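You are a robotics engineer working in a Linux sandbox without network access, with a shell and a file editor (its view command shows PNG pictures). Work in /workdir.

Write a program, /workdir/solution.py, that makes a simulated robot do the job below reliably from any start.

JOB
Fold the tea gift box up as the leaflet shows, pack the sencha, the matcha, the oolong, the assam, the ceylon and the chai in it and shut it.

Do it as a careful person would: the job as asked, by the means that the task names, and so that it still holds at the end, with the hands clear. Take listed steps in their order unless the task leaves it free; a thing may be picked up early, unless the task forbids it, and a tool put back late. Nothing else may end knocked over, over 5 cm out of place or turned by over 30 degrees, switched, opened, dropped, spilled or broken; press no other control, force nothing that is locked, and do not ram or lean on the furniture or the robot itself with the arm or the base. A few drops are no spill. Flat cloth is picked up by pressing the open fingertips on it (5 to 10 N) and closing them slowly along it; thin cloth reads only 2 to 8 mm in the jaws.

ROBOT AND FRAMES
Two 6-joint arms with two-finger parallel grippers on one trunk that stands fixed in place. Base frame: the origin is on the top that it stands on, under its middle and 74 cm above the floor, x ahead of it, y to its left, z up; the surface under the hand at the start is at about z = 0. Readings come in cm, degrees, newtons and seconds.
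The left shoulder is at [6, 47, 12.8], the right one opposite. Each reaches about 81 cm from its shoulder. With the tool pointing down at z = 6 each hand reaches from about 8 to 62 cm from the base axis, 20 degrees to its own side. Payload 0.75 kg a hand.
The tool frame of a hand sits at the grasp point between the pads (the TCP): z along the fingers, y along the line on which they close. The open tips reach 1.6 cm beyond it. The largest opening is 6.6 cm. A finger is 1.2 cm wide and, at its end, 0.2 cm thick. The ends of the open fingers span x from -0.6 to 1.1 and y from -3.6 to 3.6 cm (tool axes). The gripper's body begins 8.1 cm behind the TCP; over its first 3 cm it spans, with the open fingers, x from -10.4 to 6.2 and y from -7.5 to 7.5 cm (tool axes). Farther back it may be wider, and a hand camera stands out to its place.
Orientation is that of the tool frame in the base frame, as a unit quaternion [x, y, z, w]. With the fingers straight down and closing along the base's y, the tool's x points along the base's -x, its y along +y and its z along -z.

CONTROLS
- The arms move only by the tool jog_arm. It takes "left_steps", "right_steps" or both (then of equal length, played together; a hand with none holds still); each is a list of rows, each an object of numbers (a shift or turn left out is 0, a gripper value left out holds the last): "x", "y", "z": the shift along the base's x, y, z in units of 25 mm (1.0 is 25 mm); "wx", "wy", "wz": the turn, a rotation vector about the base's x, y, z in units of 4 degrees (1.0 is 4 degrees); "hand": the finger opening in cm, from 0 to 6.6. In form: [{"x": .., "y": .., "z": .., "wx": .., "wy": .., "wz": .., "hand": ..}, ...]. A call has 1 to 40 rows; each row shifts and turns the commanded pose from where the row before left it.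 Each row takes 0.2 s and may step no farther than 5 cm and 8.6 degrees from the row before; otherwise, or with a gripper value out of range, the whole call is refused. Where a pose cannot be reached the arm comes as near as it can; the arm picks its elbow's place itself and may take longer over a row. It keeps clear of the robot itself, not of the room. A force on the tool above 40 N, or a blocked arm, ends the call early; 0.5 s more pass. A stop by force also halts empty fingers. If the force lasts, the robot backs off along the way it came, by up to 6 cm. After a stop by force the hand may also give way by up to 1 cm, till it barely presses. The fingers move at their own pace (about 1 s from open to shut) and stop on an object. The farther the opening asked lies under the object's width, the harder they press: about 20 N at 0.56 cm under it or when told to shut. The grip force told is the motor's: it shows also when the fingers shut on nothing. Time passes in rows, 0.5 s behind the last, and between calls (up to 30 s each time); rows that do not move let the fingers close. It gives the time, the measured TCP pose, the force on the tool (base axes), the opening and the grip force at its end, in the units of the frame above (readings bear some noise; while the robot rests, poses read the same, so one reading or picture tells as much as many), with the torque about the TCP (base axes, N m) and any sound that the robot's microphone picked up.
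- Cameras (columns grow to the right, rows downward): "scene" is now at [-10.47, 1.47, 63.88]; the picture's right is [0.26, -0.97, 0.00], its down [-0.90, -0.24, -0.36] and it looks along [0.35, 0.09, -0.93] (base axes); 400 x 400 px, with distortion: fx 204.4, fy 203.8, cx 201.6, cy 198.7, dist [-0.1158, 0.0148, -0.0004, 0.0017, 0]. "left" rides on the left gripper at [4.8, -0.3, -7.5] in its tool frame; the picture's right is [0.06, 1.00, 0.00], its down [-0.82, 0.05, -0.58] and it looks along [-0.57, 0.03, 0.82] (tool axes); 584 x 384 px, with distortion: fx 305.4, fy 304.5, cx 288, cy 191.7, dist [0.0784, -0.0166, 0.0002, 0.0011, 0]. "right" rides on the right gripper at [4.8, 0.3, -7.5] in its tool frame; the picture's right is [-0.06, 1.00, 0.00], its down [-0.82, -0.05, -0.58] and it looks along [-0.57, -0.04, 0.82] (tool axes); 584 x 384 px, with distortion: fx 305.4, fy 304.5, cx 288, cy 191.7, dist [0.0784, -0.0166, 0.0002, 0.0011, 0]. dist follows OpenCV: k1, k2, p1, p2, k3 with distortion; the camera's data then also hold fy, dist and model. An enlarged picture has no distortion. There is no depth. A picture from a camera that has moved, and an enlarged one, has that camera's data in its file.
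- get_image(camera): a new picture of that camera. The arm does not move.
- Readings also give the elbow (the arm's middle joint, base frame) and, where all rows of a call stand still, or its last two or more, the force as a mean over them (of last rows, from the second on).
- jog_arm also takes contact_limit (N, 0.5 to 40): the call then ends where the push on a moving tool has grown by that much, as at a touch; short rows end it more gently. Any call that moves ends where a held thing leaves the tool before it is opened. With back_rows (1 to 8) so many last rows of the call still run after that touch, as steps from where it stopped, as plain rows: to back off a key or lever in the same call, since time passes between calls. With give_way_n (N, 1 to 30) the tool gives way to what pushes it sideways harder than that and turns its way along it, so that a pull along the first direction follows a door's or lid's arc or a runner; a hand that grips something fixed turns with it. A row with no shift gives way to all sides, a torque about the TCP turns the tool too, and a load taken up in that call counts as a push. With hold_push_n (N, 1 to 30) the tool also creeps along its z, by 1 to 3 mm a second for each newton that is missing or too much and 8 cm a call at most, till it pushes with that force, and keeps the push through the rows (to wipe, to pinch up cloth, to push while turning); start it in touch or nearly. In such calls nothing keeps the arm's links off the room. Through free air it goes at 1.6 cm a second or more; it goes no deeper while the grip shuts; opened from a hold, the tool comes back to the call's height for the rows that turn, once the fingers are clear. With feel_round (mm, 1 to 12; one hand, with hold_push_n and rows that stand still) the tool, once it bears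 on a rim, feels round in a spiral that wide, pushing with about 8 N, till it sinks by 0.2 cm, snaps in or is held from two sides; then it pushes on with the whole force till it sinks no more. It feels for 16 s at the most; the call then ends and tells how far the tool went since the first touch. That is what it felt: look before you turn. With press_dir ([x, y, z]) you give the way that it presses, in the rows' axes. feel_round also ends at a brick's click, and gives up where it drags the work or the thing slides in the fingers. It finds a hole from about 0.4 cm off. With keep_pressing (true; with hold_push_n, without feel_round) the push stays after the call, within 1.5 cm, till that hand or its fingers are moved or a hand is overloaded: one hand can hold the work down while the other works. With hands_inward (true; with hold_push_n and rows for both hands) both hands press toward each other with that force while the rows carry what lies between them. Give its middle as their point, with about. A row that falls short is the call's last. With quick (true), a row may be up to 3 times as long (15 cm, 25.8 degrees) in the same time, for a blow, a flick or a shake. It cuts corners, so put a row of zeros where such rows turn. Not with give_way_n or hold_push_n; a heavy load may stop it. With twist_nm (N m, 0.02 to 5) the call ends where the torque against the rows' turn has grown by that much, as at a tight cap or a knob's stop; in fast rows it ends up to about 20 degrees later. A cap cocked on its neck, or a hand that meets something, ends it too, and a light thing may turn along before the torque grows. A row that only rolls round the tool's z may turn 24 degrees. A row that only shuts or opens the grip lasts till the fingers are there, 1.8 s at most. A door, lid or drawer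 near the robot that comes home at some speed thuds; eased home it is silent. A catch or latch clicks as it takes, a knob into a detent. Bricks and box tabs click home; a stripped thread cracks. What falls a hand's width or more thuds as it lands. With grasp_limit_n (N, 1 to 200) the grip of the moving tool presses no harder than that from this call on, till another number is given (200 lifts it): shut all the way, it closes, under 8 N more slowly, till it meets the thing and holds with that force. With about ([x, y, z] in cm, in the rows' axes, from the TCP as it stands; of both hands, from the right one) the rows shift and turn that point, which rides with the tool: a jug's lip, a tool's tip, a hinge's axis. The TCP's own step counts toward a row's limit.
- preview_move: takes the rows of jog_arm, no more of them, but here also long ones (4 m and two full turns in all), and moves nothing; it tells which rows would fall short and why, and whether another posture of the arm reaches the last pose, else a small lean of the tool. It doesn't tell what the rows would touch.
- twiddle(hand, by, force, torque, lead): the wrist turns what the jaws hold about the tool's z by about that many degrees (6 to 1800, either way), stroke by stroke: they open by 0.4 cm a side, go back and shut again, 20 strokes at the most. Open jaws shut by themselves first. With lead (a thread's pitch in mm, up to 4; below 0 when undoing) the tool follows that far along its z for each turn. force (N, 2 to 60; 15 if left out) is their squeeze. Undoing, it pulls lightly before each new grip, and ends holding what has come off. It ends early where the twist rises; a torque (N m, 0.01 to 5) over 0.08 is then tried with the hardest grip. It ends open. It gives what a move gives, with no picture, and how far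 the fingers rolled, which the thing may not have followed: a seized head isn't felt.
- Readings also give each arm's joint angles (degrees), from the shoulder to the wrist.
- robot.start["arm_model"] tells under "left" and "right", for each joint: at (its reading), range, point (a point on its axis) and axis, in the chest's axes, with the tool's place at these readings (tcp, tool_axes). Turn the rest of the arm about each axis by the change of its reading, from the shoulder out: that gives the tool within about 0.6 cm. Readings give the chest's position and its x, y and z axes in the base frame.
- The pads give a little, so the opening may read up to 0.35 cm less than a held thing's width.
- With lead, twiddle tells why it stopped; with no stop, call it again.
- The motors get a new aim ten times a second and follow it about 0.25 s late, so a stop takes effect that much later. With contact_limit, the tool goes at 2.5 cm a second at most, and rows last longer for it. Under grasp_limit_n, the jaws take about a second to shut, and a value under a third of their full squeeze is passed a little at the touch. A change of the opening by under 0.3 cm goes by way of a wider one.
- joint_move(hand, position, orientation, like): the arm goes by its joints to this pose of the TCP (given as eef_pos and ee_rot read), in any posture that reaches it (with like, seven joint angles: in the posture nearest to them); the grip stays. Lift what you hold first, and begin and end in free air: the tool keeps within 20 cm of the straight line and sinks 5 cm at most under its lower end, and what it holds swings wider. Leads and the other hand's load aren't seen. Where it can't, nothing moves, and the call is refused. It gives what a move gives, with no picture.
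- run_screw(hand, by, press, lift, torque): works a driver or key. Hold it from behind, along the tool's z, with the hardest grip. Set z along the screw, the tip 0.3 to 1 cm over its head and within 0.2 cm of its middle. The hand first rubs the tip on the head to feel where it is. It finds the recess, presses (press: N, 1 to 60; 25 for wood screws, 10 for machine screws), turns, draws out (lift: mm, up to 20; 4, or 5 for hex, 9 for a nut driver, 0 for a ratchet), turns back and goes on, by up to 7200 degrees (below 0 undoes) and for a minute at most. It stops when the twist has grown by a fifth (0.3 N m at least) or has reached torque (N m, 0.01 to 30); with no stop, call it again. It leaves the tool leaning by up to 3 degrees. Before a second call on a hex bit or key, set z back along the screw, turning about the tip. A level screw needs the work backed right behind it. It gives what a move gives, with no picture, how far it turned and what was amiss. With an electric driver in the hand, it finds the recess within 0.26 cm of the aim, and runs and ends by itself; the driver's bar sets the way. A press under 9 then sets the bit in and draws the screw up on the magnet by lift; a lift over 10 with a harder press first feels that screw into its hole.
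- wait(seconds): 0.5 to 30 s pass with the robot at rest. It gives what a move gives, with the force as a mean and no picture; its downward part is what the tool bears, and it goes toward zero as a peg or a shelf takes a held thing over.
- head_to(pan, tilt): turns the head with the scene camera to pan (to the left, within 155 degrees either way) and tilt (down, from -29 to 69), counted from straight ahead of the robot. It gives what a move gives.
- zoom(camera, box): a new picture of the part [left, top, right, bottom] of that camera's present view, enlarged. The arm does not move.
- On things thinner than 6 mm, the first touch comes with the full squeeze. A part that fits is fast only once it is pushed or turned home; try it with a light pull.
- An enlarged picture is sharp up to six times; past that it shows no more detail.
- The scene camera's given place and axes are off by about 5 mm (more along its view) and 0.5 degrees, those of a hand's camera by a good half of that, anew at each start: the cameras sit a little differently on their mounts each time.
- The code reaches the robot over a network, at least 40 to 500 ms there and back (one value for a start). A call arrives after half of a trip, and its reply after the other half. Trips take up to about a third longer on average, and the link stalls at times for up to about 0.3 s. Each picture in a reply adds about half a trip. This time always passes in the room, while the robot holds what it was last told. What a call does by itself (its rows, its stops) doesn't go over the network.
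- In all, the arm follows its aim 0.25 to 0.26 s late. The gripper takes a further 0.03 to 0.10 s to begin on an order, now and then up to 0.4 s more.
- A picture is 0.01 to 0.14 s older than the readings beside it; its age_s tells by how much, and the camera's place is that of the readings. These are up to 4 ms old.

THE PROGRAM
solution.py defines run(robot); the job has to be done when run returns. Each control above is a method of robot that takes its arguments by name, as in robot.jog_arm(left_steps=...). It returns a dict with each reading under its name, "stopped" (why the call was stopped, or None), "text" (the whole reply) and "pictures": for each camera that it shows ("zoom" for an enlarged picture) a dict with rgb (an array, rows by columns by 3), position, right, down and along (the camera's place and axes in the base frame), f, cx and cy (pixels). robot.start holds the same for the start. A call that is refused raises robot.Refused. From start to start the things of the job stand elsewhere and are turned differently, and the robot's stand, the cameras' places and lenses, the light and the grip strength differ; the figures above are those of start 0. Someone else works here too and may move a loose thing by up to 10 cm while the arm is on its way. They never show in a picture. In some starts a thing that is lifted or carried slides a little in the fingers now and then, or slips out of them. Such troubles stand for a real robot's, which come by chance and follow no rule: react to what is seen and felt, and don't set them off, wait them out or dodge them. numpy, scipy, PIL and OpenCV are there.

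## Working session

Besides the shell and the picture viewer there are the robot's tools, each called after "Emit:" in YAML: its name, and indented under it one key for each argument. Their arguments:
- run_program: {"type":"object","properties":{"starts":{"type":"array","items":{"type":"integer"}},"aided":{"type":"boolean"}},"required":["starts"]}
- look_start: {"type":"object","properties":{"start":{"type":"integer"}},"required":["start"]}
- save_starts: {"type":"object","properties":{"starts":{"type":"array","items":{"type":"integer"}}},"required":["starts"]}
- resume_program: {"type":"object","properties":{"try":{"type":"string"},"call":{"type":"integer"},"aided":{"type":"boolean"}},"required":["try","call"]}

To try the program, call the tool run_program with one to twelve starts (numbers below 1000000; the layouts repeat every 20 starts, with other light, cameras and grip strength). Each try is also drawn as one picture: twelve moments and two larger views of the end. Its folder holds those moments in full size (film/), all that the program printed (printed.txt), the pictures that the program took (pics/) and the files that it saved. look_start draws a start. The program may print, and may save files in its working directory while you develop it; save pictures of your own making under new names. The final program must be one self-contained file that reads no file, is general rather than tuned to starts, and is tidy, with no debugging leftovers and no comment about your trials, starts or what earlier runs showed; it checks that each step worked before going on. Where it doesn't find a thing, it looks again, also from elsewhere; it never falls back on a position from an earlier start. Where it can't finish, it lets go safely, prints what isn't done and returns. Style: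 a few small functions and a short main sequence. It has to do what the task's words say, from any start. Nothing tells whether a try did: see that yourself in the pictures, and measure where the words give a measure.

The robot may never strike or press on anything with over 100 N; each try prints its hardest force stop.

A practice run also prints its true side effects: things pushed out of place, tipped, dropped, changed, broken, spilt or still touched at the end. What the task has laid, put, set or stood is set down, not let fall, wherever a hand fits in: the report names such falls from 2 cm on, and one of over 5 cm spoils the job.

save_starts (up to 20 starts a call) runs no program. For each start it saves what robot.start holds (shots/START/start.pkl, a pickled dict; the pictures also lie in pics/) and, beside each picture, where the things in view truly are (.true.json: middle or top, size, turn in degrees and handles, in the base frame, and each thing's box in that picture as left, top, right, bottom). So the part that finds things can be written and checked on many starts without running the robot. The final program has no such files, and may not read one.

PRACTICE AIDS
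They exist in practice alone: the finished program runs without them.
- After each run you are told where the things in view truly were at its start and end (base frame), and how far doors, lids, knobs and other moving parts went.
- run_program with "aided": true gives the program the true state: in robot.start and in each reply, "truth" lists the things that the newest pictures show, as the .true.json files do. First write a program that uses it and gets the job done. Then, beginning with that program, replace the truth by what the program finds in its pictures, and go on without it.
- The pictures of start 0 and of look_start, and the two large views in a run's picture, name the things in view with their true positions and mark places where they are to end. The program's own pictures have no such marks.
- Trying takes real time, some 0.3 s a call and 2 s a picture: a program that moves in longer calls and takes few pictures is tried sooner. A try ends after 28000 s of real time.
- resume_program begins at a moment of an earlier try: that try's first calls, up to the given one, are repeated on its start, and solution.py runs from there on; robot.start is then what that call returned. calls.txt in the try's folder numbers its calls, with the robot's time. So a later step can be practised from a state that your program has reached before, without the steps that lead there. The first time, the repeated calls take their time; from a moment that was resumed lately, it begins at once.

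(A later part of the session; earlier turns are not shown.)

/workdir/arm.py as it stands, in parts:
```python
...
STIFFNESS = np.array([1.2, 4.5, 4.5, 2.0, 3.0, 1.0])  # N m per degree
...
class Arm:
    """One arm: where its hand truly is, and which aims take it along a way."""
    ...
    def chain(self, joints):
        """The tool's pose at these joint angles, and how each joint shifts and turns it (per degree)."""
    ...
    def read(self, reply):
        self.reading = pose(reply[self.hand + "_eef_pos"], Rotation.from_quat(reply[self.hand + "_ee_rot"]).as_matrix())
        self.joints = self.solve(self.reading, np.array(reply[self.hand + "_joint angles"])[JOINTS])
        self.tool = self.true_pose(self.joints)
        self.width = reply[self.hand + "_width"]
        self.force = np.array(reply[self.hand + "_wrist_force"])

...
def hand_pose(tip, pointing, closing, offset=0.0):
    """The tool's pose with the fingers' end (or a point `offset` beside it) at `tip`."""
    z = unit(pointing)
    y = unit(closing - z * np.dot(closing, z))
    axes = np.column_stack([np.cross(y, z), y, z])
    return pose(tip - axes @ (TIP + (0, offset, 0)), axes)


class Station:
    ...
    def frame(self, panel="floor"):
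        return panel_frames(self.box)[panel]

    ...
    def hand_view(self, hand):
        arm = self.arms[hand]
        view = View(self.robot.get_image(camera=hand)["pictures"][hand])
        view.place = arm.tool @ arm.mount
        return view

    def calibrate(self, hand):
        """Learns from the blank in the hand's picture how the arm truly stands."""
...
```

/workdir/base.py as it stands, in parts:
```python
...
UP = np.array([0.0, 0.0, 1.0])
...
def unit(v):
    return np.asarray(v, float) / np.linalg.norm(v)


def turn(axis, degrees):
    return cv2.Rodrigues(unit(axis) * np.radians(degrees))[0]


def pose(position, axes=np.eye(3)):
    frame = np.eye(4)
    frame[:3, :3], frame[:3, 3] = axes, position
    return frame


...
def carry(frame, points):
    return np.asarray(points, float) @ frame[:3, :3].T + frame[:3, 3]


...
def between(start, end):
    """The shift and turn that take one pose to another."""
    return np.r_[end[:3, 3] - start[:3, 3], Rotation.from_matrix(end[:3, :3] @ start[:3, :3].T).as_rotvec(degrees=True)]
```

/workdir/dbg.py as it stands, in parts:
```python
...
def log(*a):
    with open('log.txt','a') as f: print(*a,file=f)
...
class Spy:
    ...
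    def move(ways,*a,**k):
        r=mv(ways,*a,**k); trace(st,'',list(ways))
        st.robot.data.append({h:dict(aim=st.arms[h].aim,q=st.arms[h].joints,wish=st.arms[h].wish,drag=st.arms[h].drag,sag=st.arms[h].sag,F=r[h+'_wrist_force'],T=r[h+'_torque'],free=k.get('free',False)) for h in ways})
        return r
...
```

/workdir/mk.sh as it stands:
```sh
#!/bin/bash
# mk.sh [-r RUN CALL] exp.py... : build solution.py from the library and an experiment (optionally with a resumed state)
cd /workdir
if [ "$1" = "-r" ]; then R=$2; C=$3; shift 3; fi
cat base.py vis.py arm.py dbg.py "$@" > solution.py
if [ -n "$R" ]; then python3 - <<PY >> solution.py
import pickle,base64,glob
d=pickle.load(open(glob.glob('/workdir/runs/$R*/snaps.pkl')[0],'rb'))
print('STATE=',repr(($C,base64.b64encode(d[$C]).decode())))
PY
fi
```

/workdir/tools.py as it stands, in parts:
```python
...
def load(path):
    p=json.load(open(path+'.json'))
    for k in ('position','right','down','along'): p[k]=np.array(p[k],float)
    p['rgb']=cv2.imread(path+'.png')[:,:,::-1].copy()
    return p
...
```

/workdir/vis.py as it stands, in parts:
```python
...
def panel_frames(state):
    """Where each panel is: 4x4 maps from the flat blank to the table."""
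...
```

```bash
cd /workdir && cat > an12.py <<'EOF'
import pickle,sys,glob
exec(open('base.py').read()+open('vis.py').read()+open('arm.py').read())
np.set_printoptions(precision=2,suppress=True,linewidth=220,floatmode='fixed',sign=' ')
_,arms,true=pickle.loads(pickle.load(open('runs/011_start1/snaps.pkl','rb'))[11])
A={}
for h,a in arms.items(): A[h]=Arm.__new__(Arm); A[h].__dict__.update(a)
D=[]
for r in list(range(9,30))+[35]:
  fs=glob.glob(f'runs/{r:03d}*/data.pkl')
  for h,a in A.items():
    last=None
    for d in (pickle.load(open(fs[0],'rb')) if fs else []):
        m=d.get(h)
        if not m or 'T' not in m: continue
        T,J=a.chain(m['q']); e=between(T,m['aim'])
        if m['q'][4]<14 or np.abs(e[:3]).max()<5e-3: last=None; continue
        tau=-(np.degrees(J[:3]).T@m['F']/100+J[3:].T@m['T'])
        cur=(m['q'],J,e,tau,T)
        if last is not None and np.abs(m['q']-last[0]).max()<12: D.append((r,h,last,cur))
        last=cur
print(len(D))
def res(p): return np.array([(b[2]-b[1]@(p*b[3]))-(a[2]-a[1]@(p*a[3])) for r,h,a,b in D])
W=np.array([1,1,1,.3,.3,.3])
p=least_squares(lambda p:(res(p)*W).ravel(),1/STIFFNESS,loss='soft_l1',f_scale=.1).x
print('k',1/p); E=res(p); print('rms',E.std(0),'med',np.median(abs(E),0))
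for (r,h,a,b),x in list(zip(D,E))[-40:]: print(r,h[0],x,'dtau',b[3]-a[3],'dq',(b[0]-a[0]).round(0).astype(int))
EOF
python3 an12.py
```

```text
101
k [  1.37   6.61   4.44   1.46  24.10   0.30]
rms [ 0.23  0.17  0.26  0.56  0.37  0.46] med [ 0.13  0.12  0.10  0.33  0.22  0.23]
19 l [ 0.31  0.18 -0.11  0.33 -0.22  0.93] dtau [ 0.07  1.39  1.51 -0.10  0.23  0.03] dq [ 1 -2 -1  0  2  1]
19 l [-0.14 -0.01 -0.05 -0.16  0.10  0.02] dtau [-1.08  1.95  3.32 -0.89  0.92  0.07] dq [ 1 -2  0 -1  1  2]
19 l [ 0.52 -0.08  0.27 -0.54 -1.02  0.10] dtau [-4.64 -2.45 -0.67 -2.10 -0.12 -0.05] dq [-4 -1  2  1  1 -3]
20 l [-0.22 -0.26  0.10  0.05 -0.34 -0.97] dtau [-0.16 -0.99 -3.30  0.64 -0.71  0.02] dq [ 2  3 -2  2 -2  1]
20 l [ 0.10  0.21  0.21 -0.52  0.61  0.98] dtau [ 0.81  0.82  4.60 -0.71  1.45 -0.02] dq [11 -7  7  3 -7  6]
20 l [-0.04  0.31 -0.38  0.26  0.63  0.80] dtau [-0.04  0.76  2.15 -0.34  0.55 -0.04] dq [ -3  -2   5   7   0 -10]
20 l [-0.11 -0.25  0.35 -0.17 -0.40 -0.42] dtau [-0.44 -0.74 -2.06  0.23 -0.69  0.03] dq [ 5  5 -8 -6 -1 11]
20 l [ 0.13  0.12  0.25 -0.50  0.11  0.23] dtau [-0.93  1.83  8.99 -1.41  2.51  0.03] dq [-2 -5  3  2  2 -4]
20 l [-0.14 -0.07 -0.35  0.47 -0.56 -0.76] dtau [ 1.45 -1.83 -9.49  1.57 -2.48  0.00] dq [ 3  8 -5  0 -3  3]
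20 l [ 0.35  0.18  0.45 -0.76  0.62  0.86] dtau [-0.25  0.33  6.65 -0.93  2.45  0.01] dq [-2 -6  3 -3  3  1]
21 l [-0.22 -0.07  0.07 -0.09 -0.13 -0.66] dtau [ 0.94  0.73 -3.91  1.03 -2.12 -0.18] dq [ 0  2  0  0 -2  2]
21 l [-0.50 -0.10  0.39 -0.38  0.28  0.08] dtau [ 4.45 -1.87  0.83  1.82  1.91  0.06] dq [ 1 -2 -3 -3  5  3]
21 l [ 0.17  0.14 -0.33  0.83  0.51  0.23] dtau [ 0.76  1.51 -0.19  0.37 -0.71 -0.00] dq [ 0  0 -1 -1  1  1]
21 l [-0.23 -0.20 -0.09 -0.26 -0.03 -0.14] dtau [-0.22 -0.27 -1.10  0.09 -0.75 -0.08] dq [ 0  1 -1 -1  1  2]
21 l [ 0.80 -0.05  0.83 -1.17 -1.49  0.56] dtau [-6.21 -2.33  2.70 -3.19  1.82  0.14] dq [-2 -3  0  1  2 -2]
22 l [-0.02  0.03  0.49 -0.21 -0.00  0.09] dtau [-0.53 -2.64  3.31 -0.40  2.93  0.08] dq [ 1 -7 -5 -3  9  4]
22 l [-0.06 -0.16  0.47 -1.51 -0.50 -0.42] dtau [-0.62  0.80  4.30 -0.44  2.05  0.10] dq [-5 -7 11  2 -3 -5]
22 l [ 0.25  0.28  0.12 -0.34 -0.22  0.84] dtau [ 0.70 -0.44  2.82 -0.34  1.36 -0.14] dq [-4 -5  6  4  2 -6]
22 l [-0.32 -0.46 -0.03  0.61  0.01 -1.34] dtau [-0.89  0.56 -2.46  0.24 -1.31  0.09] dq [ 4  8 -6  1 -4  2]
22 l [ 0.26  0.25  0.18 -0.47  0.00  0.64] dtau [ 0.20 -0.35  2.90 -0.21  1.35  0.05] dq [-3 -7  5 -3  4  1]
23 l [ 0.12 -0.37  0.75 -2.05 -0.71  0.16] dtau [ 0.95 -4.28 -1.91  0.39  0.39  0.06] dq [ 0  0  0  0  0 -1]
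23 l [-0.09  0.20 -0.15  1.15  0.44  0.15] dtau [-0.18 -0.31  0.56 -0.08  0.70  0.01] dq [ 0 -1  0  0  1  0]
23 l [-0.14 -0.03  0.07 -0.04  0.10 -0.31] dtau [-0.35  0.06  0.24 -0.08  0.07  0.02] dq [ 0  0  0 -1  1  1]
23 l [ 0.07  0.02  0.01  0.01  0.06  0.01] dtau [ 0.16  0.08  0.15  0.08  0.05  0.01] dq [ 0 -1  0 -1  1  1]
23 l [ 0.14  0.17 -0.15  0.26 -0.01  0.34] dtau [ 0.42  0.12 -0.29  0.18 -0.13  0.01] dq [ 0 -1 -1 -1  2  1]
23 l [-0.15  0.08 -0.06  0.58  0.23 -0.21] dtau [-1.30  1.35  4.19 -0.76  1.77 -0.02] dq [ 1 -2 -2  0  2  1]
24 l [-0.14  0.07 -0.03 -0.36  0.15 -0.38] dtau [-0.09  0.11 -0.65  0.05 -0.38  0.00] dq [-1 -1  2  1 -3 -2]
24 l [ 0.13 -0.27  0.13  0.12 -0.08  0.34] dtau [ 0.15  1.78  0.06 -0.05 -0.70 -0.13] dq [-1 -2  3  3 -4 -3]
24 l [ 0.03  0.13 -0.10  0.28 -0.07  0.14] dtau [ 0.06 -1.07  0.30  0.25  0.58  0.04] dq [-2  3 -4  4  7 -8]
25 l [ 0.01 -0.16  0.79 -0.84 -0.14  0.19] dtau [ 0.73 -4.37 -1.85  0.36  0.70  0.07] dq [ 0 -1  0  0  1 -1]
25 l [ 0.11  0.19 -0.23  0.41  0.17  0.10] dtau [-1.38  3.36  7.99 -0.89  2.92  0.05] dq [-1 -1  1  2  0 -2]
26 l [-0.03 -0.22  0.21 -0.39 -0.40 -0.29] dtau [-0.22  0.98  0.73 -0.05 -0.41  0.02] dq [ 1  1 -2 -6  3  6]
26 l [-0.16 -0.16 -0.00  0.09  0.22 -0.16] dtau [-0.34 -0.99  0.32 -0.30  0.20 -0.07] dq [ 1  2 -3 -6  4  7]
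26 l [ 0.27 -0.02  0.56 -0.62 -0.22  0.36] dtau [-0.45 -1.21  3.03 -0.56  2.20 -0.14] dq [ 0 -1 -1 -1  2  1]
26 l [-0.22  0.22 -0.19  0.84  0.36 -0.20] dtau [-0.59  1.38  3.42 -0.36  1.44  0.04] dq [ 1 -1 -2  0  1  1]
28 l [ 0.02  0.11  0.05  0.52 -0.01  0.41] dtau [-0.16  0.46  1.44 -0.25  0.49 -0.01] dq [ 0  0  0  2  0 -2]
28 l [-0.04  0.02  0.06 -0.36  0.47  0.03] dtau [ 0.48 -0.03  0.36 -0.06  0.46 -0.11] dq [ 0  0  0 -2  0  2]
28 l [-0.06  0.09 -0.08  0.35 -0.15  0.19] dtau [-0.28  0.27  0.27  0.03  0.03  0.11] dq [ 0  0  0  1  0 -2]
28 l [ 0.37 -0.13  0.01 -0.37 -0.61 -0.48] dtau [ 0.89  4.51  1.59  0.24 -0.92 -0.07] dq [ 0  1  2  2 -1 -1]
35 l [ 0.08 -0.15  0.32 -0.49 -0.07 -0.19] dtau [-1.43 -3.07 -3.09 -0.70 -0.51 -0.15] dq [ 0 -2 -2  3  0 -3]
```

```bash
cd /workdir
cat > e9.py <<'EOF'
def main(st):
    robot=st.robot; L,R=st.arms['left'],st.arms['right']; L.sag=np.array([0.1,-.4,-.45,0,-.15,0])
    F0=st.frame(); B=F0[:3,:3]; I=np.linalg.inv(F0)
    c=np.array([22.0,9.3,0]); n=unit([3.6,1.35,0])
    def P(p,tilt=15):
        t=np.radians(tilt); return F0@hand_pose(np.array(p),-UP*np.cos(t)-n*np.sin(t),-n,-3.3)
    def tip(): return carry(I,L.tip(-3.3))
    def rep(s): log('   ',s,tip(),'n %.2f'%((tip()-c)@n),'q',L.joints)
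    st.move({'left':[pose(B@[0,.5,5])@L.goal,P(c+n+5*UP),P(c+n+3*UP)]},step=3,free=True); log(st.calibrate('left')); rep('above')
    st.move({'left':[P(c+n+.5*UP),(P(c+.8*n-.1*UP),-5*UP),(P(c-.3*n-.1*UP),B@(-12*n-5*UP))]},step=.4); rep('pressed'); p0=tip()
    def way(th,F=13):
        lid=.8*min(th,14+.3*(th-14))
        T=I@panel_frames({**st.box,'back':th,'lid':lid})['lid']
        return P(carry(T,p0+.2*UP)-.2*UP),B@T[:3,:3]@(-F*n+min(th/8,2)*UP)
    for ths in ((0,3,8),(14,20),(26,32),(38,44)):
        st.move({'left':[way(t) for t in ths]},step=.5); rep('up')
        if robot.seen.get('lid',9)+robot.seen.get('back',9)<3: return
    st.move({'left':[pose(B@(2*n+UP))@L.goal,pose(B@[2,6,3])@L.goal]},step=1); rep('off')
    st.hand_view('left')
EOF
./mk.sh -r 011 11 e9.py
```

```text
(no output)
```

Emit:
resume_program:
  try: "runs/011_start1"
  call: 11
  aided: true

```text
start 1: the program ran to its end; ended at 38 s after 5 calls; force stops 0; side effects: tea box is still touched; picture: runs/036_start1/film.png
truly, at the start (base frame, cm): tea gift box middle [16.7, 9.0, 0.2], turned -87.0 degrees; sencha middle [6.4, 29.3, 1.0], turned -135.0 degrees; tea gift box inside top [16.9, 9.0, 0.3], turned -87.0 degrees; matcha middle [4.8, -11.7, 1.0], turned -106.0 degrees; oolong middle [15.0, 28.7, 1.0], turned -110.0 degrees; assam middle [11.3, -13.6, 1.0], turned -99.0 degrees; ceylon middle [24.8, 28.7, 1.0], turned -88.0 degrees; chai middle [21.3, -14.9, 1.0], turned -101.0 degrees; orange t-shirt middle [41.0, 52.3, 2.2], its own corners (two of the hem, then the upper outer ends) [[38.7, 57.3, 0.3], [41.6, 51.9, 0.2], [34.8, 49.1, 0.1], [52.5, 56.7, 0.2]], the middle of its top edge [44.5, 47.8, 0.2], 22% lying open; tea gift box left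 lid wing middle [33.8, 19.3, 0.2], turned to 0.0 degrees (shut 90.0, open 0.0); tea gift box left back ear middle [25.0, 19.9, 0.2], turned to 0.0 degrees (shut 90.0, open 0.0); tea gift box left side middle [16.1, 19.4, 0.2], turned to -0.0 degrees (shut 90.0, open 0.0); tea gift box lid middle [34.0, 9.9, 0.2], turned to 0.0 degrees (shut 90.0, open 0.0); box leaflet middle [52.8, 10.9, 13.4], turned -87.0 degrees; tea gift box lid flap middle [41.9, 10.4, 0.2], turned to -0.1 degrees (shut 90.0, open 0.0); tea gift box back wall middle [25.6, 9.5, 0.2], turned to 0.0 degrees (shut 90.0, open 0.0)
truly, at the end (base frame, cm): tea gift box middle [16.5, 9.1, 0.2], turned -86.0 degrees; sencha middle [6.4, 29.3, 1.0], turned -135.0 degrees; tea gift box inside top [16.6, 9.1, 0.3], turned -86.0 degrees; matcha middle [4.8, -11.7, 1.0], turned -106.0 degrees; oolong middle [15.0, 28.7, 1.0], turned -110.0 degrees; assam middle [11.3, -13.6, 1.0], turned -99.0 degrees; ceylon middle [24.8, 28.7, 1.0], turned -88.0 degrees; chai middle [21.3, -14.9, 1.0], turned -101.0 degrees; tea gift box right side middle [17.2, -1.3, 0.2], turned to 0.1 degrees (shut 90.0, open 0.0); tea gift box front wall middle [7.5, 8.5, 0.2], turned to 0.2 degrees (shut 90.0, open 0.0); tea gift box left lid wing middle [33.4, 19.6, 0.2], turned to 1.3 degrees (shut 90.0, open 0.0); tea gift box back wall middle [25.4, 9.7, 0.2], turned to 0.1 degrees (shut 90.0, open 0.0); tea gift box right front ear middle [8.0, -1.9, 0.2], turned to 0.0 degrees (shut 90.0, open 0.0); tea gift box left back ear middle [24.6, 20.0, 0.2], turned to 0.1 degrees (shut 90.0, open 0.0); tea gift box lid middle [33.7, 10.3, 0.2], turned to 0.2 degrees (shut 90.0, open 0.0); tea gift box wall top middle [5.0, 8.3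, 0.2], turned to 0.0 degrees (shut 90.0, open 0.0)
truly, parts that move: tea gift box left lid wing turns from 90 (shut) to 0 (open) degrees: 0 at the start, 0 to 1.9 on the way, 1.3 at the end; tea gift box left back ear turns from 90 (shut) to 0 (open) degrees: 0 at the start, 0 to 0.1 on the way, 0.1 at the end; tea gift box left side turns from 90 (shut) to 0 (open) degrees: -0 at the start, -0 to -0 on the way, 0 at the end; tea gift box lid turns from 90 (shut) to 0 (open) degrees: 0 at the start, -0.1 to 5.7 on the way, 0.2 at the end; tea gift box lid flap turns from 90 (shut) to 0 (open) degrees: -0.1 at the start, -5 to -0.1 on the way, -5 at the end; tea gift box back wall turns from 90 (shut) to 0 (open) degrees: 0 at the start, 0 to 5.9 on the way, 0.1 at the end; tea gift box right side turns from 90 (shut) to 0 (open) degrees: 0.1 at the start, 0.1 to 0.1 on the way, 0.1 at the end; tea gift box front wall turns from 90 (shut) to 0 (open) degrees: 0.2 at the start, 0.2 to 0.2 on the way, 0.2 at the end
```

```bash
cd /workdir && cat $(ls -d runs/* | tail -1)/log.txt
```

```text
#12 27.6  l 20.04,8.46,3.45 e 0.09,-0.07,-0.41 F 1,-1,3 w6.6 | x=16.7 y=9.0 yaw=3
(np.int64(28), np.int64(52))
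    above [22.72  9.47  3.02] n 0.73 q [ 36.64  22.07  95.08  13.97  70.47 144.07]
#14 32.5  l 19.07,8.06,0.92 e 0.33,-0.01,0.16 F 14,3,6 w6.6 | x=16.7 y=9.0 yaw=3
    pressed [22.05  9.21  0.1 ] n 0.02 q [ 37.95  23.47  99.09  13.94  63.57 144.86]
#15 35.3  l 18.45,8.47,3.74 e -0.20,0.38,-0.56 F 11,4,-4 w6.6 | x=16.5 y=9.1 yaw=4 LW=2 lid=6 back=6 flap=-5
    up [21.42  9.62  2.89] n -0.43 q [ 38.19  20.61  97.61  13.11  69.34 146.38]
#16 38.3  l 14.34,6.84,7.50 e -2.66,-1.25,-0.86 F 1,0,-4 w6.6 | x=16.5 y=9.1 yaw=4 LW=1
    up [17.36  7.78  6.57] n -4.88 q [ 43.44  15.86  97.29  13.92  75.4  148.6 ]
```

```bash
cd /workdir
cat > e9.py <<'EOF'
def main(st):
    robot=st.robot; L,R=st.arms['left'],st.arms['right']
    F0=st.frame(); B=F0[:3,:3]; I=np.linalg.inv(F0); Y=np.array([0,1.,0])
    def P(p,tilt=50,az=45):
        n=turn(UP,-az)@Y; t=np.radians(tilt); return F0@hand_pose(np.array(p),-UP*np.cos(t)-n*np.sin(t),n,3.3)
    def tip(): return carry(I,L.tip(3.3))
    def rep(s): log('   ',s,tip(),'q',L.joints)
    st.move({'left':[pose(2*UP)@L.goal,P([10,14,3]),P([10,13.6,1.2])]},step=2,free=True); log(st.calibrate('left')); rep('above')
    st.move({'left':[P([9.8,13.2,.2]),P([8.3,11.8,.1])]},step=.5); rep('under ear')
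    st.move({'left':[P([6.8,11.6,.1])]},step=.5); rep('at crease')
    st.move({'left':[P([4,11.4,.1])]},step=.5); rep('under side')
    def at(th,r=3.2,tilt=40,az=25,x=1.):
        t=np.radians(th); e=np.array([0,np.cos(t),np.sin(t)]); nn=np.array([0,-np.sin(t),np.cos(t)])
        return P(np.array([x,8.15,.15])+r*e-.15*nn,tilt,az)
    if robot.seen.get('left side',9)<4: return
    st.move({'left':[at(10,3.,45,35,2.5)]+[at(a) for a in range(20,61,10)]},step=.6); rep('60')
    st.move({'left':[at(a) for a in range(70,101,10)]},step=.6); rep('100')
    st.move({'left':[at(a) for a in range(90,39,-10)]},step=.8); rep('back')
    st.move({'left':[at(a,tilt=30) for a in range(50,141,10)]},step=.6); rep('140')
    st.move({'left':[at(a,tilt=30) for a in range(130,59,-10)]},step=.8); rep('back')
    st.hand_view('left')
EOF
./mk.sh -r 019 19 e9.py
```

```text
(no output)
```

Emit:
resume_program:
  try: "runs/019_start1"
  call: 19
  aided: true

```text
start 1: the program ran to its end; ended at 63 s after 11 calls; force stops 0; side effects: tea box is still touched; tea box left side is still touched; picture: runs/037_start1/film.png
truly, at the start (base frame, cm): tea gift box middle [16.7, 9.0, 0.2], turned -87.0 degrees; sencha middle [6.4, 29.3, 1.0], turned -135.0 degrees; tea gift box inside top [16.9, 9.0, 0.3], turned -87.0 degrees; matcha middle [4.8, -11.7, 1.0], turned -106.0 degrees; oolong middle [15.0, 28.7, 1.0], turned -110.0 degrees; assam middle [11.3, -13.6, 1.0], turned -99.0 degrees; ceylon middle [24.8, 28.7, 1.0], turned -88.0 degrees; chai middle [21.3, -14.9, 1.0], turned -101.0 degrees; orange t-shirt middle [41.0, 52.3, 2.2], its own corners (two of the hem, then the upper outer ends) [[38.7, 57.3, 0.3], [41.6, 51.9, 0.2], [34.8, 49.1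, 0.1], [52.5, 56.7, 0.2]], the middle of its top edge [44.5, 47.8, 0.2], 22% lying open; tea gift box left lid wing middle [33.8, 19.3, 0.2], turned to 0.0 degrees (shut 90.0, open 0.0); tea gift box left back ear middle [25.0, 19.9, 0.2], turned to 0.0 degrees (shut 90.0, open 0.0); tea gift box left side middle [16.1, 19.4, 0.2], turned to -0.0 degrees (shut 90.0, open 0.0); tea gift box lid middle [34.0, 9.9, 0.2], turned to 0.0 degrees (shut 90.0, open 0.0); box leaflet middle [52.8, 10.9, 13.4], turned -87.0 degrees; tea gift box lid flap middle [41.9, 10.4, 0.2], turned to -0.1 degrees (shut 90.0, open 0.0); tea gift box back wall middle [25.6, 9.5, 0.2], turned to 0.0 degrees (shut 90.0, open 0.0)
truly, at the end (base frame, cm): tea gift box middle [15.3, 9.2, 0.2], turned -78.0 degrees; sencha middle [6.4, 29.3, 1.0], turned -135.0 degrees; tea gift box inside top [15.5, 9.2, 0.3], turned -78.0 degrees; matcha middle [4.8, -11.7, 1.0], turned -106.0 degrees; oolong middle [15.0, 28.7, 1.0], turned -110.0 degrees; assam middle [11.3, -13.6, 1.0], turned -99.0 degrees; chai middle [21.3, -14.9, 1.0], turned -101.0 degrees; tea gift box left side middle [13.4, 17.6, 2.4], turned to 77.1 degrees (shut 90.0, open 0.0); tea gift box right side middle [17.5, -1.0, 0.2], turned to 0.2 degrees (shut 90.0, open 0.0); tea gift box left back ear middle [22.1, 19.6, 2.3], turned to -2.0 degrees (shut 90.0, open 0.0); tea gift box front wall middle [6.6, 7.3, 0.2], turned to 0.9 degrees (shut 90.0, open 0.0); tea gift box back wall middle [24.0, 11.1, 0.2], turned to 0.2 degrees (shut 90.0, open 0.0); tea gift box right front ear middle [8.5, -3.0, 0.2], turned to 1.3 degrees (shut 90.0, open 0.0); tea gift box wall top middle [4.0, 6.7, 0.2], turned to 1.0 degrees (shut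 90.0, open 0.0); tea gift box right back ear middle [26.2, 0.9, 0.2], turned to 0.3 degrees (shut 90.0, open 0.0); tea gift box left front ear middle [4.4, 15.9, 2.3], turned to -5.3 degrees (shut 90.0, open 0.0)
truly, parts that move: tea gift box left lid wing turns from 90 (shut) to 0 (open) degrees: 0 at the start, 0 to 0 on the way, -0 at the end; tea gift box left back ear turns from 90 (shut) to 0 (open) degrees: 0 at the start, -10.5 to 24.6 on the way, -2 at the end; tea gift box left side turns from 90 (shut) to 0 (open) degrees: -0 at the start, -0 to 141.2 on the way, 77.1 at the end; tea gift box lid turns from 90 (shut) to 0 (open) degrees: 0 at the start, 0 to 0 on the way, 0 at the end; tea gift box lid flap turns from 90 (shut) to 0 (open) degrees: -0.1 at the start, -0.1 to -0.1 on the way, -0.1 at the end; tea gift box back wall turns from 90 (shut) to 0 (open) degrees: 0 at the start, -3.9 to 0.3 on the way, 0.2 at the end; tea gift box right side turns from 90 (shut) to 0 (open) degrees: 0.1 at the start, 0.1 to 0.2 on the way, 0.2 at the end; tea gift box front wall turns from 90 (shut) to 0 (open) degrees: 0.2 at the start, 0.2 to 1.2 on the way, 0.9 at the end
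```

```bash
cd /workdir && cat $(ls -d runs/* | tail -1)/log.txt
```

```text
#20 41.0  l 8.63,12.17,3.57 e 0.13,0.07,-0.16 F 1,-0,3 w6.6 | x=16.7 y=9.0 yaw=3 LBE=15
(np.int64(210), np.int64(248))
    above [10.23 13.63  1.02] q [ 24.12  14.42 124.99  50.11  69.84 -49.05]
#22 44.9  l 7.12,10.41,2.58 e 0.32,0.11,-0.04 F 5,-2,-3 w6.6 | x=16.7 y=9.0 yaw=3 LBE=15
    under ear [ 8.6  11.94  0.06] q [ 28.02  15.29 126.64  53.63  66.5  -49.08]
#23 46.9  l 5.74,10.24,2.56 e 0.44,0.14,-0.07 F 6,-2,-2 w6.6 | x=16.7 y=9.0 yaw=3 LBE=25 LS=1
    at crease [ 7.22 11.76  0.04] q [ 29.58  13.89 129.15  55.15  65.02 -49.86]
#24 49.0  l 3.86,10.14,2.57 e 1.36,0.24,-0.05 F 10,-1,-3 w6.6 | x=16.6 y=9.0 yaw=4 LBE=24 LS=12
    under side [ 5.38 11.66  0.07] q [ 31.8   10.95 133.51  57.98  61.84 -51.06]
#25 52.1  l 0.15,8.17,4.71 e 0.22,0.58,-0.26 F 1,4,-8 w6.6 | x=15.2 y=9.2 yaw=12 LS=66 LBE=17
    60 [ 1.2  10.5   2.62] q [ 47.5   -6.02 142.42  59.45  41.91 -20.1 ]
#26 53.9  l 0.11,5.94,5.09 e 0.18,0.49,-0.36 F -3,16,4 w6.6 | x=15.2 y=9.2 yaw=12 LS=108 LBE=17 front=1 back=-4 RFE=1
    100 [1.11 8.3  3.02] q [ 51.12  -3.83 138.63  58.52  40.42 -14.68]
#27 56.2  l -0.03,8.45,4.22 e 0.04,0.04,0.01 F 2,0,3 w6.6 | x=15.2 y=9.2 yaw=12 LS=58 LBE=16 front=1 RFE=1
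    back [ 1.04 10.74  2.1 ] q [ 47.1   -5.68 143.85  62.12  41.28 -24.08]
#28 59.4  l 0.10,3.67,3.99 e 0.31,0.47,0.02 F -3,17,12 w6.6 | x=15.3 y=9.2 yaw=12 LS=141 LBE=-10 front=1 RFE=1 rim=1
    140 [1.23 6.3  2.36] q [ 59.17   0.29 131.3   41.45  36.56   6.91]
#29 62.0  l -0.30,7.26,4.63 e -0.09,-0.03,0.13 F 2,-5,1 w6.6 | x=15.3 y=9.2 yaw=12 LS=78 LBE=-2 front=1 RFE=1 rim=1
    back [0.9  9.84 2.97] q [ 55.76  -6.13 137.46  42.    38.65   2.1 ]
```

```bash
cd /workdir && ls
```

```text
an1.py
an10.py
an11.py
an12.py
an1j.py
an2.py
an3.py
an4.py
an5.py
an6.py
an7.py
an8.py
an9.py
arm.py
base.py
cal.pkl
dbg.py
e1.py
e10.py
e2.py
e3.py
e4.py
e5.py
e6.py
e7.py
e8.py
e9.py
fake.py
finger.pkl
kin.py
lib.py
log.txt
mk.sh
mont.py
pics
runs
shots
solution.py
start0
tools.py
vis.py
```

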